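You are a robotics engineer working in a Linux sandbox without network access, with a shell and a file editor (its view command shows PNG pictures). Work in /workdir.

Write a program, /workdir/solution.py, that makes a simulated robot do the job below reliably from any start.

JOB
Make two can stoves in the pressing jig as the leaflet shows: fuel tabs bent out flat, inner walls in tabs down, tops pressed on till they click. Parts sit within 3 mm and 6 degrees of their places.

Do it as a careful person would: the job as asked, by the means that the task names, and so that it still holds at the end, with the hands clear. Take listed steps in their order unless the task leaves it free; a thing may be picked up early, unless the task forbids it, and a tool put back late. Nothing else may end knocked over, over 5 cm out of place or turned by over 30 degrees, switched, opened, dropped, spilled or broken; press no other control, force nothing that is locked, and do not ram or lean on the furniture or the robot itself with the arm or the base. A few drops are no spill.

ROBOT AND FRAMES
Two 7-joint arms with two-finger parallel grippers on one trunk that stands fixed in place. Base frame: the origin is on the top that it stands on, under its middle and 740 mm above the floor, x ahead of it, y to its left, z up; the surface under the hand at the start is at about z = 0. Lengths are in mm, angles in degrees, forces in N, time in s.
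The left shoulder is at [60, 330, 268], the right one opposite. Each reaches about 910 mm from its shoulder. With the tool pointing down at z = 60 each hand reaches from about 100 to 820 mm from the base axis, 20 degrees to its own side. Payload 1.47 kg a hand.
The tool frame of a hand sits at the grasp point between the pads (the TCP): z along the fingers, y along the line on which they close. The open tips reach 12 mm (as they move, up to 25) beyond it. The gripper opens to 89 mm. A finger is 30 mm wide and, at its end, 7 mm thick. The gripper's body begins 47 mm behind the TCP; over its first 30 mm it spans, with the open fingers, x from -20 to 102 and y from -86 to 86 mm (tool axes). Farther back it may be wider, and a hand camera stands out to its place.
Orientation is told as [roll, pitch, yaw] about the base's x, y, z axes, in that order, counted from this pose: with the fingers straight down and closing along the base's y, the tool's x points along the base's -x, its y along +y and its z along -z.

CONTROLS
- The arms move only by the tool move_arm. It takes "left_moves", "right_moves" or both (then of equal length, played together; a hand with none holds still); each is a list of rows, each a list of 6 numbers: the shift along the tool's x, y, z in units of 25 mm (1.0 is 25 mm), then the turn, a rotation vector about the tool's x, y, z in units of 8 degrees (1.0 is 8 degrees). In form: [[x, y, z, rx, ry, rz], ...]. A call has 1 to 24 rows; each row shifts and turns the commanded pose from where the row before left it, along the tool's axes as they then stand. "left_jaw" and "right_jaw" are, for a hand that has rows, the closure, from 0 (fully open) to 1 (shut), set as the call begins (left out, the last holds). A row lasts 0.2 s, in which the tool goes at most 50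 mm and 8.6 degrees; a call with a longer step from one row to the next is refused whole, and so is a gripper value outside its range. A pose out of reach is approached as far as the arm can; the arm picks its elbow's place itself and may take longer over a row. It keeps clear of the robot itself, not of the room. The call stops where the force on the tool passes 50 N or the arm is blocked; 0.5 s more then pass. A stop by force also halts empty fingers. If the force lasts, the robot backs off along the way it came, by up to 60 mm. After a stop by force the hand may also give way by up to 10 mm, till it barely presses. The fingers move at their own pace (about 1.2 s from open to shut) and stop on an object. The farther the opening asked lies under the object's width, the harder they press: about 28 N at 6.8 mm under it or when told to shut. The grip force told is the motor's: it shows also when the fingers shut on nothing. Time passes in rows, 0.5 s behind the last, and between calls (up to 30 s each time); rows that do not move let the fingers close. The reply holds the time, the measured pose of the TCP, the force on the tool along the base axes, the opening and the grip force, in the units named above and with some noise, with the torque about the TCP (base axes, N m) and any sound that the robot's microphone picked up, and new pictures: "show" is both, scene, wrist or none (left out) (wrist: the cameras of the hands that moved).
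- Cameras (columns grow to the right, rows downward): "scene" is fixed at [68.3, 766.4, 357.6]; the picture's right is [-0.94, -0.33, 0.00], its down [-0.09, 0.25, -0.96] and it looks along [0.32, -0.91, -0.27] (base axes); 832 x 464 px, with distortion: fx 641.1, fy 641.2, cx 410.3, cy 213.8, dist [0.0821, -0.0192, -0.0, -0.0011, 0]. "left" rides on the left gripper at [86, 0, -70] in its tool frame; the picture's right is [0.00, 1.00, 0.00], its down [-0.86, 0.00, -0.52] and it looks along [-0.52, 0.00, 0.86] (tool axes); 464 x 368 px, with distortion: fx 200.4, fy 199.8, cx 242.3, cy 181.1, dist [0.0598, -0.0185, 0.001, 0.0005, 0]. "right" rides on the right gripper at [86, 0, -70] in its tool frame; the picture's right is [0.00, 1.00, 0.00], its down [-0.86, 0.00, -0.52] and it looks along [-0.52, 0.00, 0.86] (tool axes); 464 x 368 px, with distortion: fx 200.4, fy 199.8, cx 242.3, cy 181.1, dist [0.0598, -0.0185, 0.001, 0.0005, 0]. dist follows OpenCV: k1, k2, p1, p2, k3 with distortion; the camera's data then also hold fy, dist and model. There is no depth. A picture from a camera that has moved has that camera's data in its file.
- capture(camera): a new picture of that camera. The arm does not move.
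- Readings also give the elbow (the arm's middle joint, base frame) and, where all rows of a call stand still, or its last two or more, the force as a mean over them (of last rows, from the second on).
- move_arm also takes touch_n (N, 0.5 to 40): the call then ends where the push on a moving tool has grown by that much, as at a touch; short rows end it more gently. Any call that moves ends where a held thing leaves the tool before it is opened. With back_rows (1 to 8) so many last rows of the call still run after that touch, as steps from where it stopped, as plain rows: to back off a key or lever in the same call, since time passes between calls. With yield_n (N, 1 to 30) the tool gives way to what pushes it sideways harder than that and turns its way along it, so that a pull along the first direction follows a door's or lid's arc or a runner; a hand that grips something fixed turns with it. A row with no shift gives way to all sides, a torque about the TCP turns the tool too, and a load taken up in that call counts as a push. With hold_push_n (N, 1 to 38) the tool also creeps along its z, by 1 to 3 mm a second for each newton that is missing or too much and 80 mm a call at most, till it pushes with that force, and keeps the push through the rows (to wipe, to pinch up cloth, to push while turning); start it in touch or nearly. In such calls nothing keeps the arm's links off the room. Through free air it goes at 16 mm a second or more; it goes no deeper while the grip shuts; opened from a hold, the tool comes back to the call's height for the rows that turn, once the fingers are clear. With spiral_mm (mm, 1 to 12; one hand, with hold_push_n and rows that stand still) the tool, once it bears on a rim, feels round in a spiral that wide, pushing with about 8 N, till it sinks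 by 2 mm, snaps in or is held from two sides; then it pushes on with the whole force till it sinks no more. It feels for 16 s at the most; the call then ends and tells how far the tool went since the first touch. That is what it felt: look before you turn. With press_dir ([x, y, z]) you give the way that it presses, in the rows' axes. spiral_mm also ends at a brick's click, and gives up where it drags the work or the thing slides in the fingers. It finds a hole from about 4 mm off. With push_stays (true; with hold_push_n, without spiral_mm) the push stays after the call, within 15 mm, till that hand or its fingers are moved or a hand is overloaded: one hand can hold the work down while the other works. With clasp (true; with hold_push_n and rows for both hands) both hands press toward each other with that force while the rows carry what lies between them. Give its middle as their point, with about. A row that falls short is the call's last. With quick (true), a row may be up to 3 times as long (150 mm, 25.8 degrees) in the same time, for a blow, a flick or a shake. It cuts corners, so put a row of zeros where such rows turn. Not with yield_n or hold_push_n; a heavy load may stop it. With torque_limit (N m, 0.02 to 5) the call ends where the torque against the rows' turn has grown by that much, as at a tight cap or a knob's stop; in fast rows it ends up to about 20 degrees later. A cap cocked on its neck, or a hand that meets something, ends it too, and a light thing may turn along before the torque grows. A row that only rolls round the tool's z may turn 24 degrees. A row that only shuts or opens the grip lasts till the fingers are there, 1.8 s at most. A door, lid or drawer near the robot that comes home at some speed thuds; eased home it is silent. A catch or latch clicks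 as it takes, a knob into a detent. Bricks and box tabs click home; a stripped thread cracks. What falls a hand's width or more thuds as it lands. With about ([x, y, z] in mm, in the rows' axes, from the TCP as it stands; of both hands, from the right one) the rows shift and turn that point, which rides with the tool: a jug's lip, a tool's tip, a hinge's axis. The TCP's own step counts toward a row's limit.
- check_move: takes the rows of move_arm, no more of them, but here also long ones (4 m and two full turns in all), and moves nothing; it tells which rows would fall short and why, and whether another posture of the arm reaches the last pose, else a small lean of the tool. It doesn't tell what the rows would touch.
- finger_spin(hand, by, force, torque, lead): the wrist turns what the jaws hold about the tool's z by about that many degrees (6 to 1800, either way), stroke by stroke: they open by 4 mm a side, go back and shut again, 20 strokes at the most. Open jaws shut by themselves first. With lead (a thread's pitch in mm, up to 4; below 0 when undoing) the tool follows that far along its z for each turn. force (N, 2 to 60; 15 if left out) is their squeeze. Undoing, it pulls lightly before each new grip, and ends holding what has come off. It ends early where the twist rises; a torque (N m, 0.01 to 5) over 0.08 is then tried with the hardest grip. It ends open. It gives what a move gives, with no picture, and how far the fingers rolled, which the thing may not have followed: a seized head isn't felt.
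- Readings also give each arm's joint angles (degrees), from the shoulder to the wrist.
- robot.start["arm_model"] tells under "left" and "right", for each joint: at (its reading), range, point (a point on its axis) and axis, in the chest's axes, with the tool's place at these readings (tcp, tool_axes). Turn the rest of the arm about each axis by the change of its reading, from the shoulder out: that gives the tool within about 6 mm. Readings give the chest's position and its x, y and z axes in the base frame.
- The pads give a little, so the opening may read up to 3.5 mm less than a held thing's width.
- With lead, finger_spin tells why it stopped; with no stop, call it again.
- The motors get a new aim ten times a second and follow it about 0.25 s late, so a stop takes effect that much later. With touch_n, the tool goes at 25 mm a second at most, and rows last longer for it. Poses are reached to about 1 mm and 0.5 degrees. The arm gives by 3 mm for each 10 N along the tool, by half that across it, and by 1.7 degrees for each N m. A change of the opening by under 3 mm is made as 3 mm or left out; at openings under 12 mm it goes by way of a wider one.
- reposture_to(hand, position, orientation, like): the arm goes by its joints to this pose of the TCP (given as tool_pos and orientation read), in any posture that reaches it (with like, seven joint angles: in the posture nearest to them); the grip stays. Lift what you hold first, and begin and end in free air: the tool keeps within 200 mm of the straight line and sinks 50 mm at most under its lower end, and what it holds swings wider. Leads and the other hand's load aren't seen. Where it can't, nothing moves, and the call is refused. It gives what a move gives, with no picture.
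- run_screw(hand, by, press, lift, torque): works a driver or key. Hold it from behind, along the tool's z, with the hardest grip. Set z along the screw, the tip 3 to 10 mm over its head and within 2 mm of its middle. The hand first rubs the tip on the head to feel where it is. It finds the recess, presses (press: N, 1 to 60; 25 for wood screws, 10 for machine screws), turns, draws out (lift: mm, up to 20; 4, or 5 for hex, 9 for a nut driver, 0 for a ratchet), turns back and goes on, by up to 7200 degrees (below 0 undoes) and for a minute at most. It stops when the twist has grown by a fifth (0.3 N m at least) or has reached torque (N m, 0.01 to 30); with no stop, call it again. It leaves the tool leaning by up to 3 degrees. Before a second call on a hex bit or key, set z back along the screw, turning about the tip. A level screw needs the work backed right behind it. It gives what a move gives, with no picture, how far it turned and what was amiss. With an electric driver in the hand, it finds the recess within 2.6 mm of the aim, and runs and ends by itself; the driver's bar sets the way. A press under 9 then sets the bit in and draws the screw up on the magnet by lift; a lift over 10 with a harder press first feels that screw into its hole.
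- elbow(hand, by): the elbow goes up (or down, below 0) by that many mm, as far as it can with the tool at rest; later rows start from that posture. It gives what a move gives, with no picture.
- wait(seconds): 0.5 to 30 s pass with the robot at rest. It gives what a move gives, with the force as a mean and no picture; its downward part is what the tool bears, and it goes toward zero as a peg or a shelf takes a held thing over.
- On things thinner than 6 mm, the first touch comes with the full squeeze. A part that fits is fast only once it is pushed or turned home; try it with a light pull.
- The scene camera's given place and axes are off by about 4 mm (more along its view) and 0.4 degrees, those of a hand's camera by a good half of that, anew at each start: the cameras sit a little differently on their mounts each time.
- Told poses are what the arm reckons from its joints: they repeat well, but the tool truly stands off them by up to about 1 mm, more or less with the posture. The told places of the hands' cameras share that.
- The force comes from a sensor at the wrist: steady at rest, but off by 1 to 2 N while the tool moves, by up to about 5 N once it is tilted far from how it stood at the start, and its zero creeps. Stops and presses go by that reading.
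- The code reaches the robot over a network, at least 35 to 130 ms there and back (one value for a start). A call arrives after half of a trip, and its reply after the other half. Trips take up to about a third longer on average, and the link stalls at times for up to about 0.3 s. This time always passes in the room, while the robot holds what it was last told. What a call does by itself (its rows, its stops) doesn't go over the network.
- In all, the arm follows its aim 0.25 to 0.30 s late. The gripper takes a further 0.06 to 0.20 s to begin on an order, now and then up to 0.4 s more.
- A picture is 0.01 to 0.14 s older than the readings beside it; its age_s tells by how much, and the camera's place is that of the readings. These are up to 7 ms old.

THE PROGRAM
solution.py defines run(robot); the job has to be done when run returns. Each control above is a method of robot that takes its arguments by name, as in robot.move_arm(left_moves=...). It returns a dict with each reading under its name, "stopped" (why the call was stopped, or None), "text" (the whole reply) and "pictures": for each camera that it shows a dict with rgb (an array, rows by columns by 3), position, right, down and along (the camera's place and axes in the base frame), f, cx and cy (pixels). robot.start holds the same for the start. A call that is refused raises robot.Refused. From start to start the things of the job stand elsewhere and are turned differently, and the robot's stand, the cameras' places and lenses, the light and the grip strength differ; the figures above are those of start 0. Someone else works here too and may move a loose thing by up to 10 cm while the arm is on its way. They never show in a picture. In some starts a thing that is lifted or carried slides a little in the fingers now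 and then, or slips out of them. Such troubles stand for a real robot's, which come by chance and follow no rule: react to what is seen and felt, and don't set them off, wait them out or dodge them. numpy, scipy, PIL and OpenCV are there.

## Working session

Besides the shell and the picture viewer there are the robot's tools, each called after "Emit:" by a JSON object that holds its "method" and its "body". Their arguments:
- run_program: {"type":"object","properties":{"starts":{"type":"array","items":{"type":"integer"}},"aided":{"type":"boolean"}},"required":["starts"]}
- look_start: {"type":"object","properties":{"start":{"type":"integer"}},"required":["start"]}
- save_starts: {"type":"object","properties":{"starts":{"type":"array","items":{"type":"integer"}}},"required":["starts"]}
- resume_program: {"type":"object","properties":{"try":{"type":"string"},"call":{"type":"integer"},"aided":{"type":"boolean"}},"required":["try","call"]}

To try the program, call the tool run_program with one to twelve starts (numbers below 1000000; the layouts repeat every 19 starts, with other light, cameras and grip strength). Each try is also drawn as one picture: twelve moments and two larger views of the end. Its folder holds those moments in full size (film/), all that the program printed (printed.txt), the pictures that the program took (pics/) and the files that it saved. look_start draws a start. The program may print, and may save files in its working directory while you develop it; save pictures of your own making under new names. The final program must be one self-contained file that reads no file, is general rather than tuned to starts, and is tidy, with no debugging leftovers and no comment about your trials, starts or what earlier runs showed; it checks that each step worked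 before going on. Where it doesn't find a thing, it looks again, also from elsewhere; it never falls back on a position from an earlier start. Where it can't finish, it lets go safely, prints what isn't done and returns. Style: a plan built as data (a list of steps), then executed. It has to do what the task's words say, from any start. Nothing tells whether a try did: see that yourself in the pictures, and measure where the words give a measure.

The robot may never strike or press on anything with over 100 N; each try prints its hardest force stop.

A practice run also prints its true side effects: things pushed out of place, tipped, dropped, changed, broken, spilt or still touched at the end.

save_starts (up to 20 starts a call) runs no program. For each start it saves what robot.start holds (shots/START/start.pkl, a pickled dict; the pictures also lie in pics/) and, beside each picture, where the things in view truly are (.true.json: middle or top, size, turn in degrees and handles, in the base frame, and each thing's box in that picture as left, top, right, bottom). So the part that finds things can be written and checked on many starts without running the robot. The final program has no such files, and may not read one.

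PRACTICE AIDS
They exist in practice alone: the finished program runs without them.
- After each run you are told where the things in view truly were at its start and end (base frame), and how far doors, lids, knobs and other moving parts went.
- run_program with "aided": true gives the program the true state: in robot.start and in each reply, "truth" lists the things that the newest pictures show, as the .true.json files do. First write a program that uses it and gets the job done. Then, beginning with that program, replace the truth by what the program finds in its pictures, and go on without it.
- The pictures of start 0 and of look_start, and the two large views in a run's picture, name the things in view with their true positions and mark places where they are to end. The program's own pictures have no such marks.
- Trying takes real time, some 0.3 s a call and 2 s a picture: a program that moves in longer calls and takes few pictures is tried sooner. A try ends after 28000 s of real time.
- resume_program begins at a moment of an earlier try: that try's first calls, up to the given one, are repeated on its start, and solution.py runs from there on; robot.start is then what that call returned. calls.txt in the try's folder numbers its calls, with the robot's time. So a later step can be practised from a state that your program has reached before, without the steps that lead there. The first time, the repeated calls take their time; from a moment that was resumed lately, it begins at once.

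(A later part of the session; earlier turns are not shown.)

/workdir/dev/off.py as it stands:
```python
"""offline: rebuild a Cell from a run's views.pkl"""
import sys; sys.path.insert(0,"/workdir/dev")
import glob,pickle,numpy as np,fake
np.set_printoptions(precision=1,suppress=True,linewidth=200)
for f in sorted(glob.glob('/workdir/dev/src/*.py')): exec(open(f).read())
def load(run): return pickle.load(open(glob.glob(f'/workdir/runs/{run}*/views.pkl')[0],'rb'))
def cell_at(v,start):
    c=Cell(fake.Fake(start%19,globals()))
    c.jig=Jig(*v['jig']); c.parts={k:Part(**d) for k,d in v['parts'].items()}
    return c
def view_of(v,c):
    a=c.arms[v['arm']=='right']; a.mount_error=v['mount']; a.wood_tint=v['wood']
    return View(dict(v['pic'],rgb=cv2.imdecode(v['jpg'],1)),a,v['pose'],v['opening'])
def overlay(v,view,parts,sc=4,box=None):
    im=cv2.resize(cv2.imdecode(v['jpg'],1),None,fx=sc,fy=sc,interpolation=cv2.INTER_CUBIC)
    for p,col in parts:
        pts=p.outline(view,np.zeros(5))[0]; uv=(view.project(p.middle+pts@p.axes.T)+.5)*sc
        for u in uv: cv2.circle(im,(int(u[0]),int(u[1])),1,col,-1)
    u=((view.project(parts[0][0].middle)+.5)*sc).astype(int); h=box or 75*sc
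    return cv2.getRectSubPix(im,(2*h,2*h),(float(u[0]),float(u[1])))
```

View /workdir/dev/end_039.png

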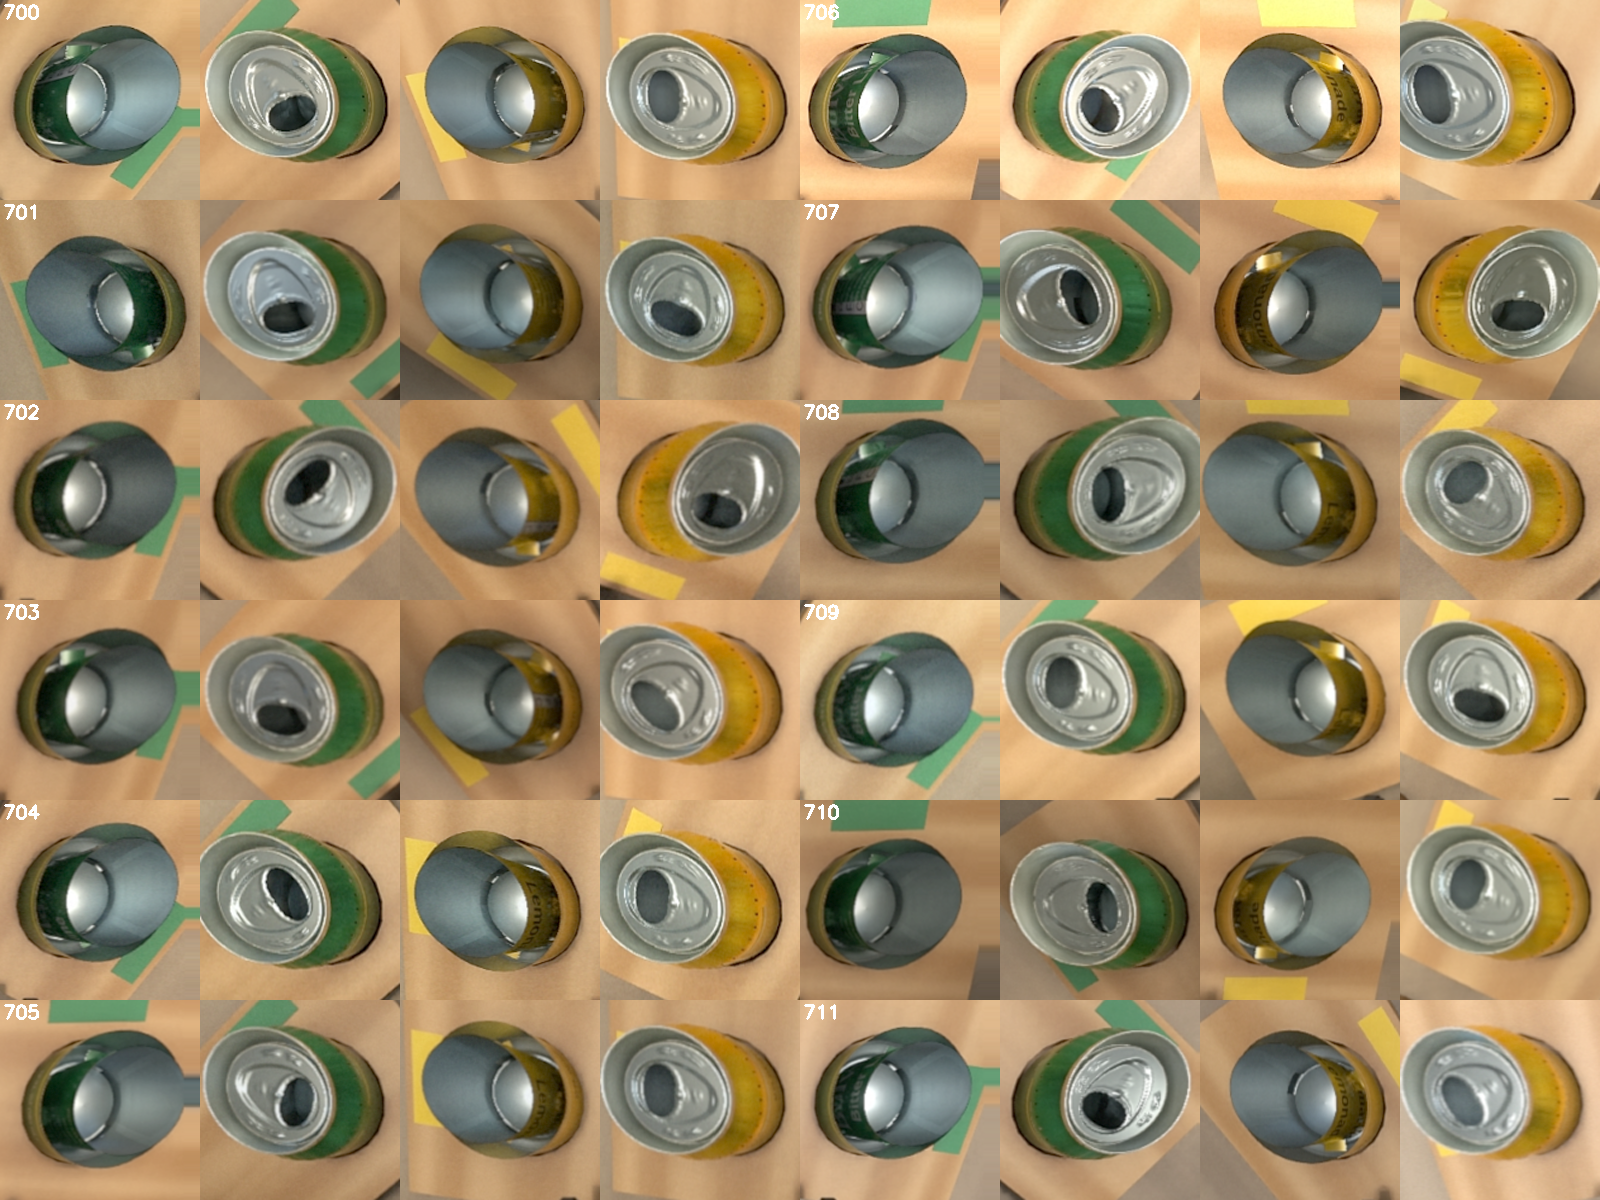

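```bash
cd /workdir; cmp solution.py runs/039_start703/solution.py && echo identical; cat dev/plain.py; sed -n 1380,1772p solution.py
```

```text
identical
"""offline: Views from a plain run's pics/"""
from off import *
import json
def files(run):
    fs=[f for f in glob.glob(f'/workdir/runs/{run}/pics/*.png') if not f.split('/')[-1].startswith('000')]
    return sorted(fs,key=lambda f:int(f.split('/')[-1].split('_')[0]))
def num(f): return int(f.split('/')[-1].split('_')[0])
def pview(c,f,opening=89):
    pic=json.load(open(f[:-3]+'json')); pic['rgb']=cv2.imread(f)[...,::-1]
    ax=np.array([pic['right'],pic['down'],pic['along']]).T; R=ax@np.linalg.inv(CAMERA_AXES); p=np.array(pic['position'])-R@CAMERA_IN_TOOL
    v=View(pic,c.arms['right' in f.split('/')[-1]],(p,R),opening); v.n=num(f); v.f=f; return v
def setup(run):
    start=int(run.split('start')[1]); c=Cell(fake.Fake(start%19,globals())); fs=files(run)
    sv=[pview(c,f) for f in fs[:6]]
    for a in c.arms: a.wood_tint=np.median(np.vstack([v.tint[v.clear>0] for v in sv if v.arm is a]),0)
    c.note_jig(Jig.search(sv))
    for k in (6,10): assert c.refit_jig([pview(c,f) for f in fs[k:k+4]],(12,8,5,3,2,2,2),10,calibrate=True)
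    sv=[pview(c,f) for f in fs[14:22]]
    for a in c.arms: a.wood_tint=np.median(np.vstack([v.tint[v.clear>0] for v in sv if v.arm is a]),0)
    return c,fs,sv
        if not lower_part(arm, middle[2] - 10, 2.0, 1.5):
            raise Trouble(f"the {part} did not meet the board")
        return release(arm)
    raise Trouble(f"there is no place to set the {part} down")


def hand_over(cell, giver):
    """The other hand takes the part by its crown, with its fingers across the giver's."""
    part, taker = giver.held, cell.other(giver)
    x, y, z, slope, spin, flip = grid((340, 390), (-40, 40), (210, 260, 310), (-25, 0, 25), range(0, 360, 30), (-1, 1))
    middle = np.stack([x, y, z], -1).astype(float)
    toward = turn(EX, slope) @ (EY * taker.side)
    start = frame(part.crown, giver.aim[1][:, 1])
    give_p, give_R = giver.pose_for(middle, frame(toward, EX) @ turn(UP, spin) @ start.T @ part.axes)
    take_R = frame(-toward, give_R[:, :, 1] * flip[:, None])
    take_p = middle + (reach_of_tips(part.shape.width) - 0.1 * part.shape.height) * toward
    back = APPROACH * toward
    margin = np.minimum(giver.ease((give_p, give_R), (give_p - back, give_R))[0],
                        taker.ease((take_p + back, take_R), (take_p, take_R))[0])
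    room = np.minimum(*(cell.room(None, p, R, hand_points(66)) for p, R in ((give_p, give_R), (take_p, take_R))))
    worth = np.minimum(margin, 35) + np.minimum(room - 50, 0) - z / 15 + 3 * cell.random.random(len(z))
    giver.rise()
    for _ in range(20):
        i = int(np.argmax(worth))
        try:
            taker.park()
            giver.travel(give_p[i], give_R[i])
            taker.travel(take_p[i] + back[i], take_R[i])
        except NoWay:
            worth[i] = -np.inf
            worth[(z <= z[i]) & (slope == slope[i])] -= 3
            continue
        taker.set_jaws(part.shape.width + 18)
        if not taker.settle(take_p[i], touch=5):
            taker.move(take_p[i] + back[i])
            raise Trouble(f"the {part} was not where the other hand reached for it")
        in_giver, giver.held = part.in_tool, None
        try:
            taker.take_hold(part, part.shape.width)
        except Trouble:
            giver.held, part.in_tool = part, in_giver
            taker.move(take_p[i] + back[i])
            raise
        giver.set_jaws(part.shape.width + 24)
        giver.move(give_p[i] - back[i], step=15)
        giver.park()
        return taker
    raise Trouble(f"the hands cannot meet to turn the {part} over")


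def take_to_turn(cell, part):
    """Takes a lying or upturned part so that its crown is free. One that lies in a narrow place is moved first."""
    if angle_between(part.crown, UP) > 135:
        return pick_up(cell, part, grips_past_tabs(part) if part.shape.tube else grips_aslant(part))
    with suppress(NoWay):
        return pick_up(cell, part, grips_across(part))
    set_down(cell, pick_up(cell, part, grips_endwise(part)))
    raise Trouble(f"the {part} lay in a narrow place and had to be moved")


def stand(cell, colour, kind):
    """Finds a part, and sees to it that it stands with its crown up."""
    part = cell.find(colour, kind)
    if angle_between(part.crown, UP) > 45:
        set_down(cell, hand_over(cell, take_to_turn(cell, part)))
        if angle_between(cell.find(colour, kind).crown, UP) > 45:
            raise Trouble(f"the {part} does not stand the right way up")
    return part


@dataclass
class Edge:
    """The middle of one of the jig's long edges, where a tab is bent."""
    point: np.ndarray
    inward: np.ndarray

    @classmethod
    def of(cls, jig, side):
        return cls(jig.point(side * JIG_HALF[0], 0, JIG_Z), -side * jig.axes[:, 0])

    def wall_pose(self, wall, over, up, lean):
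        """The wall's pose, leaning away from the jig, with its rim at the next tab so far over and above the edge."""
        tilt = turn(np.cross(self.inward, UP), lean)
        axis, outward = tilt @ -UP, tilt @ self.inward
        middle = self.point + over * self.inward + up * UP - (axis * wall.shape.height + outward * wall.shape.width) / 2
        return middle, frame(axis, outward) @ turn(UP, -120 * wall.flat_tabs)

    def tool_pose(self, arm, over, up, lean=FLATTENING_LEAN):
        return arm.pose_for(*self.wall_pose(arm.held, over, up, lean))

    def offset(self, arm, lean=FLATTENING_LEAN):
        """How far the held wall's rim stands over the edge and above it, by reckoning."""
        return np.array([self.inward, UP]) @ (arm.pose()[0] - self.tool_pose(arm, 0, 0, lean)[0])

    def worth(self, cell, arm, wall, in_tool):
        """How well an arm works here with a wall in each of these holds.

        At the far edge the loaded arm springs back toward the jig, so that the edge does not skip the tab.
        """
        poses = []
        for over, up, lean in ((3, 70, OPENING_LEAN), (0, -6, OPENING_LEAN), (-2, -7, FLATTENING_LEAN)):
            middle, axes = self.wall_pose(wall, over, up, lean)
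            R = axes @ np.swapaxes(in_tool[1], 1, 2)
            poses.append((middle - (R @ in_tool[0][..., None])[..., 0], R))
        margin = arm.ease(*poses)[0]
        room = np.min([cell.room(None, p + 12 * UP, R, hand_points(wall.shape.width), wall) for p, R in poses], 0)
        return np.where((margin > 5) & (room > 4), np.minimum(margin, 30) / 2 + 40 * (self.inward[0] < 0), -np.inf)


def touch_with_rim(arm, edge, over, lean=FLATTENING_LEAN):
    """Lowers the wall till its rim meets the jig. Gives the height at which it does, by reckoning."""
    arm.move(*edge.tool_pose(arm, over, 12, lean))
    arm.settle(*edge.tool_pose(arm, over, 4 if lean > 0 else 2.5, lean))
    arm.tare()
    if arm.pose()[0][2] > arm.aim[0][2] + 2 or not arm.feel_down(edge.tool_pose(arm, over, -5, lean)[0][2], 1.5, 1.2):
        raise Trouble("the wall's rim did not meet the jig where it should")
    return edge.offset(arm, lean)[1]


def open_tab(arm, edge):
    """Pushes the leaning wall down till the edge slides off its rim onto the tab and bends it half way.

    Gives how far the rim then stands over the edge by reckoning, when it has in fact just cleared it.
    """
    touch_with_rim(arm, edge, 3.5, OPENING_LEAN)
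    first_touch = arm.pose()[0]
    for count in range(45):
        force, push = arm.force(), min(8.5 + 0.3 * max(count - 12, 0), 16)
        sunk, over = (arm.pose()[0] - first_touch) @ arm.held.axis, edge.offset(arm, OPENING_LEAN)[0]
        if sunk > 4.0:
            arm.move(*edge.tool_pose(arm, over - 1, 12, OPENING_LEAN), step=6)
            return over
        if abs(over) > 7:
            break
        down = np.clip((push - force[2]) * 0.35, -1, 1.5 if sunk < 1.5 else 0.8)
        out = np.clip((-force @ edge.inward - (0.2 if sunk < 1.5 else 1.0)) * 0.4, -0.7, 0.7)
        arm.nudge(-down * UP - out * edge.inward)
    raise Trouble("the jig's edge did not catch the tab")


def press_tab(arm, edge, over, rim):
    """Lowers the upright wall along the jig's side till the opened tab lies flat on the jig's top.

    Gives the height that the rim got down to by reckoning, or None if the tab was not met.
    """
    arm.move(*edge.tool_pose(arm, over + 8, rim + 2))
    arm.settle(*edge.tool_pose(arm, over, rim + 1.5))
    arm.nudge(-3 * UP)
    for _ in range(8):
        if -arm.force() @ edge.inward > 1.0 or arm.force()[2] > 2.5:
            break
        arm.nudge(0.8 * edge.inward)
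    depth, bending = rim - edge.offset(arm)[1], 6.0
    for _ in range(24):
        force, before = arm.force(), depth
        if depth > 6.5 or force[2] > (7 if depth < 1.2 else 14 if depth < 5.2 else bending + 3.5):
            break
        against_side = -force @ edge.inward
        arm.nudge(0.4 * (int(against_side < 1.0) - int(against_side > 3.0)) * edge.inward - 0.8 * UP)
        depth = rim - edge.offset(arm)[1]
        if before + 0.4 < depth < 5.4 and force[2] > 2:
            bending = arm.force()[2]
    push = arm.force()[2]
    arm.move(*edge.tool_pose(arm, edge.offset(arm)[0] - 1.5, 12), step=6)
    return rim - depth if push > 3 and depth > 1.2 else None


def flatten_tab(arm, edge, over):
    """Presses the opened tab. Tells whether it lies flat, which shows in how far the rim gets below the jig's top."""
    rim = touch_with_rim(arm, edge, over + 6)
    over += rim * np.sin(np.radians(OPENING_LEAN)) - 2.0
    for _ in range(3):
        lowest, rim_before = press_tab(arm, edge, over, rim), rim
        if lowest is None or rim - lowest < 4:
            break
        rim = touch_with_rim(arm, edge, over + 8)
        if min(rim, rim_before) - lowest > 5.3:
            return True
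    return False


def press(cell, place, most, done=lambda: False, drag=None):
    """Presses on a place with the shut fingers, till done() or up to a force, and then drags it if asked to."""
    arm = max(cell.arms, key=lambda arm: arm.side * place[1])
    R = tool_axes(np.arange(0, 360, 15))
    p = np.tile(place + reach_of_tips(0) * UP, (len(R), 1))
    margin, q = arm.ease((arm.raised(p, R), R), (p, R))
    best = np.argmax(np.minimum(margin, 40) - arm.joint_way(q) / 15 + cell.random.random(len(R)))
    arm.go(p[best] + APPROACH * UP, R[best])
    arm.set_jaws(0)
    if not arm.settle(p[best] + 4 * UP, touch=4):
        arm.move(arm.aim[0] + 3 * UP, rest=2)
    arm.tare()
    for _ in range(60):
        force = arm.force()
        if done() or force[2] > most or arm.pose()[0][2] < p[best, 2] - 8:
            break
        arm.nudge(give_way(force) - (0.0 if np.linalg.norm(force[:2]) > 3 else 1.0) * UP)
    push = arm.force()[2]
    if drag is not None:
        arm.nudge(drag)
    while arm.force()[2] > 4 and arm.aim[0][2] < p[best, 2] + 15:
        arm.nudge(give_way(arm.force()) + 2 * UP)
    arm.move(arm.aim[0] + APPROACH * UP, step=12)
    return push


def survey_table(cell):
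    def missing():
        return [f"{colour} {kind}" for colour in COLOURS for kind in SHAPES if (colour, kind) not in cell.parts]

    if cell.jig_in_doubt:
        cell.find_jig()
    for thorough in (False, False, True):
        if missing():
            cell.search_table(missing, thorough)
    if missing():
        raise Trouble("not found: " + ", ".join(missing()))
    for part in cell.parts.values():
        part.fresh = False


def is_seated(cell, part, lean=5.0, proud=2.5):
    off = part.middle - cell.seat(part)
    return np.linalg.norm(off[:2]) < 3 and -3 < off[2] < proud and angle_between(part.crown, UP) < lean


def bring_to_seat(cell, arm, above, inside, force):
    """Lowers the held part from one height over its seat to another. Where it catches on a rim, it tries beside."""
    part = arm.held
    carry_over(cell, arm, cell.seat(part), above + 35)
    for offset in [*np.zeros((2, 3)), *1.4 * heading(np.arange(0, 360, 60)), *2.7 * heading(np.arange(30, 360, 60))]:
        check_aim(cell, arm)
        hold_over(arm, cell.seat(part) + offset + (above + 15) * UP)
        hold_over(arm, cell.seat(part) + offset + above * UP)
        if not lower_part(arm, SEAT_Z[part.kind] + inside, force, 1.2):
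            return
        arm.move(arm.aim[0] + (SEAT_Z[part.kind] + above + 35 - part.middle[2]) * UP, step=10, rest=2)
    raise Trouble(f"the {part} does not go into its place")


def confirm(cell, part, lean=5.0, proud=2.5):
    if not cell.measure(part) or not is_seated(cell, part, lean, proud):
        raise Trouble(f"the {part} does not sit in its place")


def seat_bottom(cell, colour):
    bottom = stand(cell, colour, "bottom")
    if not is_seated(cell, bottom, 8, 4):
        arm = take_from_above(cell, bottom, (13, 9.5, 6.5))
        bring_to_seat(cell, arm, 14, 5, 4.0)
        lower_part(arm, SEAT_Z["bottom"] - 5, 3.0, 1.0)
        release(arm)
        confirm(cell, bottom, 8, 4)
    if not is_seated(cell, bottom, 1.8):
        dome = bottom.middle - (bottom.shape.height / 2 - DOME_HEIGHT) * UP
        press(cell, dome, 4, drag=4.5 * unit(level(bottom.axis)))
        confirm(cell, bottom)


def turn_wall_over(cell, colour):
    stand(cell, colour, "wall").fresh = True


def bend_next_tab(cell, wall):
    """Takes the wall with a finger in line with the tab, bends the tab on an edge of the jig and sets the wall down.

    If the wall has slid too far in the fingers, it is set down unbent, to be taken afresh.
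    """
    def suits(arm, p, R):
        hold = ((wall.middle - p)[:, None] @ R)[:, 0], np.swapaxes(R, 1, 2) @ wall.axes
        return np.max([Edge.of(cell.jig, side).worth(cell, arm, wall, hold) for side in (-1, 1)], 0)

    if np.linalg.norm(cell.creep) > MOST_CREEP:
        raise Trouble("more bending would push the board out of its place")
    arm = take_from_above(cell, wall, (BENDING_DEPTH,), at_tab=True, later=suits)
    hold = wall.in_tool[0][None], wall.in_tool[1][None]
    side = max((-1, 1), key=lambda side: Edge.of(cell.jig, side).worth(cell, arm, wall, hold)[0])
    for _ in range(3):
        arm.go(*Edge.of(cell.jig, side).tool_pose(arm, 3, 45, OPENING_LEAN))
        check_aim(cell, arm)
        if abs(arm.hold_depth() - BENDING_DEPTH) > 5.5 or abs(wall.in_tool[0][0]) > 7:
            return set_down(cell, arm)
        edge = Edge.of(cell.jig, side)
        flat = flatten_tab(arm, edge, open_tab(arm, edge))
        arm.move(arm.aim[0] + 30 * UP, step=10)
        if flat:
            wall.flat_tabs += 1
            return set_down(cell, arm)
    raise Trouble(f"a tab of the {wall} does not go flat")


def bend_tabs(cell, colour, count):
    """Sees to it that so many of the wall's tabs are flat. A wall that got lost half done has all done again."""
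    for _ in range(8):
        wall = stand(cell, colour, "wall")
        if wall.flat_tabs >= count:
            wall.fresh = True
            return wall
        bend_next_tab(cell, wall)
    raise Trouble(f"the tabs of the {wall} are not all flat")


def insert_wall(cell, colour):
    if not cell.in_stove(cell.parts[colour, "wall"]):
        seat_bottom(cell, colour)
    wall = bend_tabs(cell, colour, 3)
    if not is_seated(cell, wall):
        arm = take_from_above(cell, wall, (9, 6))
        bring_to_seat(cell, arm, 25, 15, 1.5)
        lower_part(arm, SEAT_Z["wall"] + 6, 1.5, 2.5)
        lower_part(arm, SEAT_Z["wall"] - 4, 2.0, 1.2)
        release(arm)
        wall.middle = cell.seat(wall)
        confirm(cell, wall)


def put_top_on(cell, colour):
    if not cell.in_stove(cell.parts[colour, "top"]):
        insert_wall(cell, colour)
    top = stand(cell, colour, "top")
    cell.clicks = 0
    if not is_seated(cell, top, 10, 10):
        arm = take_from_above(cell, top, (22,))
        bring_to_seat(cell, arm, 21, 12, 3.0)
        lower_part(arm, SEAT_Z["top"] + 5, 4.0, 1.2)
        release(arm)
        top.middle = cell.seat(top) + 2 * UP
        confirm(cell, top, 10, 10)
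    top.fresh = True


def press_top(cell, colour):
    top = cell.parts[colour, "top"]
    if not top.fresh and not cell.clicks:
        put_top_on(cell, colour)
    top.fresh = False
    push = press(cell, top.middle + (top.shape.height / 2 - LID_DEPTH) * UP, 42, lambda: cell.clicks)
    if not cell.clicks:
        raise Trouble(f"the {top} did not click under {push:.0f} N")
    confirm(cell, top)


def park_hands(cell):
    for arm in cell.arms:
        arm.park()


PLAN = [("find the jig and the parts", survey_table)]
PLAN += [(f"seat the {colour} bottom in its well", seat_bottom, colour) for colour in COLOURS]
for colour in COLOURS:
    PLAN += [(f"turn the {colour} wall tabs down", turn_wall_over, colour)]
    PLAN += [(f"bend tab {number} of the {colour} wall flat", bend_tabs, colour, number) for number in (1, 2, 3)]
PLAN += [(f"put the {colour} wall into its bottom", insert_wall, colour) for colour in COLOURS]
for colour in COLOURS:
    PLAN += [(f"put the {colour} top on", put_top_on, colour),
             (f"press the {colour} top till it clicks", press_top, colour)]


def free_hands(cell):
    """Lifts both hands clear, and puts on the board what they hold."""
    for arm in cell.arms:
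        arm.aim = arm.pose()
        arm.rise()
    for arm in cell.arms:
        if arm.held:
            set_down(cell, arm)


def carry_out(cell, words, step, *arguments):
    """Tries a step a few times, after each trouble with freed hands. Tells whether it worked."""
    for attempt in range(ATTEMPTS):
        try:
            if attempt or any(arm.held for arm in cell.arms):
                free_hands(cell)
            if cell.jig_in_doubt and cell.parts:
                cell.find_jig()
            if cell.parts_in_doubt:
                cell.look_again()
            step(cell, *arguments)
            return True
        except (Trouble, np.linalg.LinAlgError, cv2.error) as trouble:
            print(f"Trouble at '{words}': {trouble}")
    return False


def run(robot):
    cell = Cell(robot)
    for index, entry in enumerate(PLAN):
        if not carry_out(cell, *entry):
            print("Not done:", "; ".join(words for words, *_ in PLAN[index:]))
            break
    carry_out(cell, "take the hands clear", park_hands)
```

```bash
cd /workdir; sed -n 520,1000p solution.py
```

```text
        view.clear = self.clear.copy()
        for part in parts:
            view.cover(part.middle + part.shape.rings(12) @ part.axes.T)
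        return view

    @cached_property
    def classes(self):
        """For each pixel, how surely it is green paint, yellow paint, bare metal and the jig's orange."""
        a, b = np.moveaxis(self.tint - self.arm.wood_tint, -1, 0)
        paint, green = ramp(b - 1.15 * a, 0.1, 0.26), ramp(-a - 0.2 * b, -0.04, 0.04)
        return np.stack([paint * green, paint * (1 - green), (1 - paint) * ramp(-a - b, 0.14, 0.3),
                         (1 - paint) * ramp(a + b, 0.1, 0.22)], -1)

    def pixels(self, image, points):
        """The image's values at these points of the room, and whether the camera has them in sight."""
        uv = self.project(points)
        column = np.clip(uv[..., 0] + 0.5, 0, image.shape[1] - 1).astype(int)
        row = np.clip(uv[..., 1] + 0.5, 0, image.shape[0] - 1).astype(int)
        return image[row, column], self.clear[row, column]

    def find_edges(self, uv, outward, steps, reach):
        """Searches across an outline for the expected steps in tint. Gives their offsets and strengths."""
        offsets = np.arange(-reach - 1, reach + 1.1, 0.5)
        line = uv[:, None] + offsets[:, None] * outward[:, None]
        along = outward[:, None, ::-1] * [1, -1]
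        maps = [(line + side * along).astype(np.float32) for side in (0, -1.2, 1.2)]
        rgb = sum(cv2.remap(self.rgb, at, None, cv2.INTER_LINEAR, borderMode=cv2.BORDER_REPLICATE) for at in maps)
        fall = (rgb[:, :-4] - rgb[:, 4:]) / rgb.mean(1, keepdims=True)
        tint = np.sum((fall[..., :2] - fall[..., 1:]) * unit(steps)[:, None], -1)
        strength = np.maximum(tint + 0.2 * np.abs(fall.mean(-1)), 0)
        offsets, index = offsets[2:-2], np.arange(len(uv))
        best = np.clip(np.argmax(strength * (1 - 0.5 * (offsets / reach) ** 2), 1), 1, len(offsets) - 2)
        before, peak, after = (strength[index, best + i] for i in (-1, 0, 1))
        shift = np.clip((after - before) / np.maximum(4 * peak - 2 * before - 2 * after, 1e-6), -1, 1)
        seen = cv2.remap(self.clear, maps[0], None, cv2.INTER_NEAREST).min(1)
        return offsets[best] + shift / 2, peak * seen, seen


def fit_edges(views, outline, project, x, spread, reaches):
    """Shifts the numbers x till a model's outline lies on the edges in the views.

    outline(view, x) gives model points, their tangents, points on their inner side and the steps in tint.
    Gives x, and the share of the outline in sight that was found.
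    """
    x, start, spread = np.array(x, float), np.array(x, float), np.asarray(spread, float)
    for reach in reaches:
        slopes, offsets, strengths, in_sight = [], [], [], 0
        for view in views:
            points, tangents, inner, steps = outline(view, x)
            uv = project(view, points, x)
            outward = unit(project(view, points + 0.3 * unit(tangents), x) - uv)[:, ::-1] * [1, -1]
            outward *= np.sign(np.sum(outward * (uv - project(view, inner, x)), 1, keepdims=True))
            offset, strength, seen = view.find_edges(uv, outward, steps, reach)
            shifts = [project(view, points, x + d) - uv for d in np.eye(len(x)) / 100]
            slopes.append([np.sum(shift * outward, 1) * 100 for shift in shifts])
            offsets.append(offset)
            strengths.append(strength)
            in_sight += int(seen.sum())
        J, offsets, trust = np.hstack(slopes).T, np.concatenate(offsets), ramp(np.concatenate(strengths), 0.015, 0.09)
        step = np.zeros(len(x))
        for width in (reach, reach / 2, reach / 3, reach / 4):
            weight = trust / (1 + ((offsets - J @ step) / max(width, 0.5)) ** 2) ** 2 / 2
            normal = J.T * weight @ J + np.diag(spread ** -2.0)
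            step = np.linalg.solve(normal, J.T @ (weight * offsets) + (start - x) / spread ** 2)
        x += step
    found = np.sum((np.abs(offsets - J @ step) < 1.0) & (trust > 0.15))
    return x, found / max(in_sight, 20)


def plan_view(views, z):
    """The views' classes laid on a level plane and averaged, with the place of each cell."""
    x, y = np.meshgrid(np.arange(20, 640, MAP_CELL), np.arange(-640, 640, MAP_CELL), indexing="ij")
    places = np.stack([x, y, np.full_like(x, z)], -1).astype(float)
    total, count = 0, 0
    for view in views:
        classes, seen = view.pixels(view.classes, places)
        weight = seen * (unit(view.place - places)[..., 2] > 0.6)
        total, count = total + classes * weight[..., None], count + weight
    return (total / np.maximum(count, 1)[..., None]).astype(np.float32), places


@dataclass
class Jig:
    """Where the jig stands, and with it the board."""
    middle: np.ndarray
    yaw: float
    green_side: int

    @property
    def axes(self):
        return turn(UP, self.yaw)

    def point(self, x, y, z):
        return self.middle + np.stack(np.broadcast_arrays(x, y, z), -1) @ self.axes.T

    def local(self, points):
        return (points - self.middle) @ self.axes

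    def side(self, colour):
        return self.green_side if colour == "green" else -self.green_side

    def well(self, colour):
        return self.point(0, self.side(colour) * WELL_Y, WELL_Z)

    @classmethod
    def search(cls, views):
        """The best match for the jig's orange top and its two labels, or None."""
        classes, places = plan_view(views, JIG_Z)
        x, y = np.meshgrid(*[np.arange(-160, 161, MAP_CELL)] * 2, indexing="ij")
        best, found = 0.9, None
        for yaw in range(-40, 41, 4):
            local = np.stack([x, y, 0 * x], -1) @ turn(UP, yaw)
            outside = np.max(np.abs(local[..., :2]) - JIG_HALF, -1)
            top, border = outside < 0, (outside > 0) & (outside < 22)
            labels = [off_label(local, side) < 1 for side in (1, -1)]
            orange = cv2.filter2D(classes[..., 3], -1, top / top.sum() - border / border.sum())
            paint = [cv2.filter2D(classes[..., :2].copy(), -1, label / label.sum()) for label in labels]
            for side in (1, -1):
                match = orange + (paint[::side][0][..., 0] + paint[::side][1][..., 1]) / 2
                if match.max() > best:
                    best, found = match.max(), cls(level(places.reshape(-1, 3)[match.argmax()]), float(yaw), side)
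        return found

    def outline(self, view):
        """The edges of the top and the labels. Where a side face shows, only the light changes."""
        points, tangents, inner, steps = rectangle((0, 0), JIG_HALF, 5.0, TINTS["orange"])
        outward = np.cross(tangents, UP)
        steps[np.sum((self.local(view.place) - points) * outward, 1) > 0] = 0
        labels = [rectangle((LABEL_X, self.side(colour) * WELL_Y), LABEL_HALF, 2.5, TINTS[colour] - TINTS["orange"])
                  for colour in COLOURS]
        return [np.vstack(column) for column in zip((points, tangents, inner, steps), *labels)]

    def fitted(self, views, reaches=(5, 3, 2, 2), spread=3.0, calibrate=False):
        """The jig as it fits the views, or None. If asked, the error in their camera's mount is fitted too."""
        def project(view, points, x):
            return view.project(level(x) + points @ turn(UP, x[2]).T, x[3:] if calibrate else None)

        start, spreads = [*self.middle[:2], self.yaw], [spread, spread, spread / 2]
        if calibrate:
            start, spreads = [*start, *views[0].arm.mount_error], spreads + [2.5] * 3 + [0.4] * 3
        x, found = fit_edges(views, lambda view, x: self.outline(view), project, start, spreads, reaches)
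        if found < (0.6 if calibrate else 0.45):
            return None
        if calibrate:
            views[0].arm.mount_error = x[3:]
        return replace(self, middle=level(x), yaw=x[2])


def off_label(local, side):
    """How far points in the jig's axes lie outside one of its labels."""
    return np.max(np.abs(local[..., :2] - (LABEL_X, side * WELL_Y)) - LABEL_HALF, -1)


def rectangle(middle, half, spacing, tint):
    """The outline of a rectangle on the jig's top, for fit_edges."""
    signs = np.array([(1, 1), (-1, 1), (-1, -1), (1, -1)])
    corners = np.array([level(corner, JIG_Z) for corner in signs * half + middle])
    points, tangents = [], []
    for a, b in zip(corners, np.roll(corners, -1, 0)):
        length = np.linalg.norm(b - a)
        for along in np.linspace(3, length - 3, int(length / spacing)):
            points.append(a + (b - a) * along / length)
            tangents.append(b - a)
    inner, steps = (np.tile(row, (len(points), 1)) for row in (corners.mean(0), tint))
    return np.array(points), np.array(tangents), inner, steps


@dataclass
class Shape:
    """A can part as a body of revolution: (radius, height) from its foot up, painted between two heights."""
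    profile: tuple
    painted: tuple
    width: float
    tube: bool = False

    @property
    def height(self):
        return self.profile[-1][1]

    def rings(self, count):
        round_about = heading(np.arange(count) * 360 / count)
        return np.array([radius * round_about + (height - self.height / 2) * UP for radius, height in self.profile])

    @cached_property
    def patches(self):
        """Patches of the surface: places, normals times areas, and what each colour class is worth there."""
        paint, metal, hollow = (1, 1, -0.3, 0, -0.35), (-0.3, -0.3, 1, 0, -0.35), (-0.6, -0.6, 0.3, 0, 0)
        corners = np.array([(0, 0), *self.profile, (0, self.height)], float)
        places, normals, worths = [], [], []
        for a, b in zip(corners, corners[1:]):
            count = int(np.ceil(np.linalg.norm(b - a) / 5.5))
            for i in range(count):
                radius, height = a + (b - a) * (i + 0.5) / count
                n = int(np.ceil(radius * 0.75)) + 1
                round_about = heading((np.arange(n) + i / 2) * 360 / n)
                places.append(radius * round_about + (height - self.height / 2) * UP)
                normals.append(((b - a)[1] * round_about - (b - a)[0] * UP) * 2 * np.pi * radius / n / count)
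                worths += [paint if self.painted[0] < height < self.painted[1] else hollow if self.tube else metal] * n
        return np.vstack(places), np.vstack(normals), np.array(worths, float)


SHAPES = {"bottom": Shape(((22.0, 0), (28.8, 7.8), (28.8, 27)), (7.8, 27), 59.6),
          "top": Shape(((27.3, 0), (28.5, 20), (25.5, 27), (22.5, 31), (23.7, 35)), (0, 31), 56.9),
          "wall": Shape(((20.5, 0), (20.5, 36)), (0, 36), 42.8, tube=True)}
TAB_HINGE, TAB_START, TAB_SPAN = 30.0, 25.0, 36.0
ROUND_WALL, ALONG_WALL = np.arange(0, 360, 3), np.arange(-17, 18)


def fine_detail(unrolled):
    detail = np.subtract(*(gaussian_filter(unrolled, width, mode=("wrap", "nearest")) for width in (0.7, 2.5)))
    return detail - detail.mean(1, keepdims=True)


def tab_cuts():
    """How the dark cuts round the three tabs show on an unrolled wall."""
    beside = np.abs((ROUND_WALL[:, None] + 60) % 120 - 60) - TAB_SPAN / 2
    below = TAB_HINGE - SHAPES["wall"].height / 2 - ALONG_WALL
    cuts = fine_detail(-1.0 * (np.maximum(beside, below) == 0))
    return cuts / np.linalg.norm(cuts)


@dataclass(eq=False)
class Part:
    """A part's middle and axes. z runs from its foot to its rim; a wall's x points at its first tab."""
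    kind: str
    colour: str
    middle: np.ndarray
    axes: np.ndarray
    in_tool: tuple = None
    lettering: np.ndarray = 0.0
    failed_grips: tuple = ()
    flat_tabs: int = 0
    fresh: bool = False
    lost: bool = False

    @property
    def shape(self):
        return SHAPES[self.kind]

    @property
    def axis(self):
        return self.axes[:, 2]

    @property
    def upper_axis(self):
        return self.axis if self.axis[2] > 0 else -self.axis

    @property
    def crown(self):
        """The way to the end that is on top in a stove."""
        return -self.axis if self.shape.tube else self.axis

    def tab(self, number):
        return self.axes @ heading(120.0 * number)

    def __str__(self):
        return f"{self.colour} {self.kind}"

    def distance(self, points):
        radius = self.shape.width / 2 + (5 if self.shape.tube else 0)
        foot = self.middle - self.axis * self.shape.height / 2
        return cylinder_distance(points, foot, self.axis, radius, self.shape.height)

    def facing(self, view, middles, axes):
        """For each pose, the places of the surface's patches, and the area that each turns to the camera."""
        places, normals = (vectors @ np.swapaxes(axes, -1, -2) for vectors in self.shape.patches[:2])
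        places = middles[..., None, :] + places
        return places, np.maximum(np.sum(normals * unit(view.place - places), -1), 0)

    def match(self, views, middles, axes):
        """For each pose, the area in the views that speaks for it."""
        worths, score = self.shape.patches[2], 0
        for view in views:
            places, area = self.facing(view, middles, axes)
            classes, seen = view.pixels(view.classes, places)
            score += np.sum(seen * area * (np.sum(classes * worths[:, :4], -1) + worths[:, 4]), -1)
        return score / len(views)

    def paint(self, views):
        """The colour of the paint. It is glossy, and over the jig it takes on the jig's tint."""
        tint, total = 0, 1e-9
        for view in views:
            places, area = self.facing(view, self.middle, self.axes)
            classes, seen = view.pixels(view.classes, places)
            area *= seen * classes[:, :2].sum(1) * (self.shape.patches[2][:, 0] > 0)
            tint, total = tint + area @ (view.pixels(view.tint, places)[0] - view.arm.wood_tint), total + area.sum()
        a, b = tint / total - TINTS["orange"] * (self.middle[2] > JIG_Z - 1)
        return COLOURS[int(a + 0.2 * b > 0.02)]

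    def search(self, views, shift=10.0, tilt=12.0):
        """Moves the pose to where the colours in the views match best. Gives the match."""
        random = np.random.default_rng(0)
        mean, spread = np.zeros(5), np.array([shift, shift, shift / 2.5, tilt, tilt])
        for count in (240, 120, 80, 60, 60, 60, 40):
            tries = mean + spread * random.standard_normal((count, 5))
            best = tries[np.argsort(-self.match(views, *self.moved(tries)))[:count // 8]]
            mean, spread = best.mean(0), 0.65 * best.std(0) + 0.35 * spread
        self.middle, self.axes = self.moved(mean)
        return self.match(views, self.middle, self.axes)

    def moved(self, x):
        tilt = Rotation.from_rotvec(np.radians(x[..., 3:]) @ self.axes.T[:2]).as_matrix()
        return self.middle + x[..., :3], tilt @ self.axes

    def outline(self, view, x):
        """The silhouette, and the near side of the end that faces the camera, for fit_edges."""
        middle, axes = self.moved(x)
        eye, rings = (view.place - middle) @ axes, self.shape.rings(48)
        corners = rings.reshape(-1, 3)
        pictured = view.project(middle + corners @ axes.T).astype(np.float32)
        hull = corners[cv2.convexHull(pictured, returnPoints=False)[:, 0]]
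        sides = np.roll(hull, -1, 0) - hull
        pieces = np.maximum(np.linalg.norm(sides, axis=1) // 3, 1).astype(int)
        points = np.vstack([a + side * (np.arange(n)[:, None] + 0.5) / n for a, side, n in zip(hull, sides, pieces)])
        tangents = np.repeat(sides, pieces, 0)
        low, high = np.array(self.shape.painted) - self.shape.height / 2
        end = rings[-1] if eye[2] > 0 else rings[0]
        painted = (points[:, 2] > low - 0.1) & (points[:, 2] < high + 0.1) & (points[:, 2] != end[0, 2])
        steps = np.where(painted[:, None], TINTS[self.colour], TINTS["metal"])
        near = end[np.sum(end[:, :2] * (eye - end)[:, :2], 1) > 0.2 * np.linalg.norm(end[0, :2]) * np.linalg.norm(eye)]
        inner = np.vstack([np.zeros_like(points), near * UP])
        steps = np.vstack([steps, np.tile(TINTS["metal"] - TINTS[self.colour], (len(near), 1))])
        return np.vstack([points, near]), np.vstack([tangents, np.cross(UP, near)]), inner, steps

    def refit(self, views, reaches=(5, 4, 3, 2, 2), spread=(5, 5, 5, 8, 8), above=-np.inf):
        """Fits the pose to the edges above a height. Gives the share of the outline that was found."""
        def outline(view, x):
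            edges = self.outline(view, x)
            return [column[self.middle[2] + edges[0] @ self.axes[2] > above] for column in edges]

        def project(view, points, x):
            middle, axes = self.moved(x)
            return view.project(middle + points @ axes.T)

        x, found = fit_edges(views, outline, project, np.zeros(5), spread, reaches)
        self.middle, self.axes = self.moved(x)
        return found

    def locate(self, views, above=-np.inf):
        """Fits the pose by colours and edges, and tells the ends apart. Gives the share of the outline found."""
        fits, guess = [], self
        for flip in (0,) if self.shape.tube else (0, 180, 180):
            guess = replace(guess, axes=guess.axes @ turn(EX, flip))
            alike = guess.search(views, 4, 5) > LEAST_MATCH
            fits.append((alike * guess.refit(views, above=above), guess))
        found, best = max(fits, key=lambda fit: fit[0])
        self.middle, self.axes = best.middle, best.axes
        return found

    def line_up(self, views, axis, within, above=-np.inf):
        """Takes a part that hardly leans from a direction to be in line with it."""
        if angle_between(self.axis, axis) < within:
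            self.axes = swing(self.axis, axis) @ self.axes
            self.refit(views, (3, 2, 2), (2, 2, 2, 0.01, 0.01), above)

    def stand_straight(self, views):
        self.line_up(views, np.sign(self.axis[2]) * UP, 5)

    def find_tabs(self, views, expected=None):
        """Turns a wall's axes to its tabs, going by their cuts, its lettering and any expected axes.

        The tabs' own colours count as far as the wall stands upright.
        """
        options, worths = [], []
        known = 5 * self.lettering / (np.linalg.norm(self.lettering) + 1e-9) + 7 * tab_cuts()
        for flip in (0, 180):
            wall = replace(self, axes=self.axes @ turn(EX, flip))
            signs = np.maximum(wall.tab_signs(views, TAB_START), wall.tab_signs(views, 90)) * abs(self.axis[2])
            seen = wall.unrolled(views)
            likeness = np.array([np.sum(np.roll(seen, -i, 0) * known) for i in range(len(seen))])
            worths.append(sum(np.roll(signs, -40 * k) for k in range(3)) + likeness / (np.linalg.norm(seen) + 1e-9))
            options.append(wall.axes @ turn(UP, ROUND_WALL))
        options, worths = np.vstack(options), np.concatenate(worths)
        if expected is not None:
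            worths -= (np.degrees(Rotation.from_matrix(expected.T @ options).magnitude()) / 30) ** 2
        self.axes = options[worths.argmax()]
        self.lettering = self.lettering + self.unrolled(views)

    def unrolled(self, views):
        """The fine detail on a wall's outside, laid flat."""
        outward = heading(ROUND_WALL)[:, None] @ self.axes.T
        places = self.middle + self.shape.profile[0][0] * outward + ALONG_WALL[:, None] * self.axis
        total = 0
        for view in views:
            light, seen = view.pixels(np.log(view.rgb[..., 1]), places)
            weight = seen * ramp(np.sum(outward * unit(view.place - places), -1), 0.15, 0.6)
            total = total + weight * np.tanh(fine_detail(light) / 0.15)
        return total

    def tab_signs(self, views, angle):
        """All round a wall, how much the views show a tab there that is bent out by this angle."""
        radius, half = self.shape.profile[0][0], self.shape.height / 2
        hinge, outward = TAB_HINGE - half, heading(ROUND_WALL)[:, None]
        across, along = (values[:, None] for values in grid((-4.0, -1.5, 1.5, 4.0), (1.5, 3.2, 5.0)))
        sin, cos = np.sin(np.radians(angle)), np.cos(np.radians(angle))
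        points = outward * (radius + along * sin) + np.cross(UP, outward) * across + UP * (hinge + along * cos)
        signs = 0
        for view in views:
            ray = unit((view.place - self.middle) @ self.axes - points)
            facing = np.sum(ray * (UP * sin - outward * cos), -1)
            a, b = np.sum(ray[..., :2] ** 2, -1) + 1e-9, np.sum((ray * points)[..., :2], -1)
            gap = b * b - a * (np.sum(points[..., :2] ** 2, -1) - (radius + 0.6) ** 2)
            crossings = (np.array([-1, 1])[:, None, None] * np.sqrt(np.abs(gap)) - b) / a
            height = points[..., 2] + crossings * ray[..., 2]
            on_wall = (gap > 0) & (height > -half) & (height < np.where(np.abs(crossings) < 8, hinge, half + 0.6))
            hidden, backed = np.any(on_wall & (crossings > 0), 0), np.any(on_wall & (crossings < 0), 0)
            places = self.middle + points @ self.axes.T
            tint, seen = view.pixels(view.tint, places)
            blue = np.clip(np.sum(view.arm.wood_tint - tint, -1) / 0.3, 0, 2)
            paint = view.pixels(view.classes, places)[0][..., :2].sum(-1)
            for shows, usable in ((blue, facing > 0), (paint, (facing < 0) & ~backed)):
                weight = np.abs(facing) * usable * seen * ~hidden
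                beside = [(np.roll(shows, i, 0), np.roll(weight, i, 0) + 1e-3) for i in (-11, 11)]
                ground = sum(v * w for v, w in beside) / sum(w for _, w in beside)
                signs += np.mean(weight * (shows - ground), 1)
        return signs


def identify(views, place, grounds):
    """The part that the views show at a place, standing or lying at one of these heights, or None."""
    guesses = [Part(kind, None, level(place, ground + 19), frame(axis, EX + 0.3 * EY), fresh=True)
               for kind in SHAPES for axis in (UP, -UP, *heading(np.arange(0, 360, 45))) for ground in grounds]
    seen = max(guesses, key=lambda guess: guess.search(views))
    seen.colour = seen.paint(views)
    return seen if seen.locate(views) > LEAST_OUTLINE else None


def likely_places(views, jig):
    """Places on the table where the views show paint or bare metal, the likeliest first."""
    classes, places = plan_view(views, 26.0)
    local = jig.local(places)
    can = classes[..., 0] + classes[..., 1] + 0.4 * classes[..., 2] * (places[..., 0] > 140)
    can[(local[..., 0] > RAIL_X + 10) | (np.abs(local[..., 1]) > SEARCH_Y)] = 0
    for side in (-1, 1):
        can[off_label(local, side) < 10] = 0
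    for x, y, radius, _ in COLUMNS:
        can[np.hypot(places[..., 0] - x, places[..., 1] - y) < radius + 12] = 0
    found = []
    while len(found) < 12:
        smooth = cv2.GaussianBlur(can, (0, 0), 16 / MAP_CELL)
        if smooth.max() < 0.025:
            break
        found.append(places.reshape(-1, 3)[smooth.argmax()])
        can[np.linalg.norm(places - found[-1], axis=-1) < 46] = 0
    return found


class Cell:
    """The robot, and what it knows of the jig and the parts."""

    def __init__(self, robot):
        self.robot, self.readings = robot, robot.start
        self.arms = [Arm(self, "left"), Arm(self, "right")]
        self.jig, self.parts, self.creep = None, {}, np.zeros(3)
        self.jig_in_doubt, self.parts_in_doubt = True, False
        self.clicks = self.surveys = 0
        self.random = np.random.default_rng(0)

    def call(self, control, **arguments):
        try:
            reply = getattr(self.robot, control)(**arguments)
        except self.robot.Refused as refusal:
            raise NoWay(f"the robot refused a move: {refusal}") from refusal
        if "left_tool_pos" in reply:
            self.readings = reply
        self.parts_in_doubt |= bool(reply.get("stopped"))
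        self.clicks += any(sound in str(reply.get("heard")) for sound in ("snap", "click"))
        for arm in self.arms:
            if arm.held:
                arm.follow_hold()
        return reply

    def other(self, arm):
        return self.arms[arm is self.arms[0]]

    def make_way(self, arm):
        if not self.other(arm).held:
            self.other(arm).park()

    def distance(self, points, arm=None, without=None):
        """How far points are from everything known, save the given arm and part."""
```

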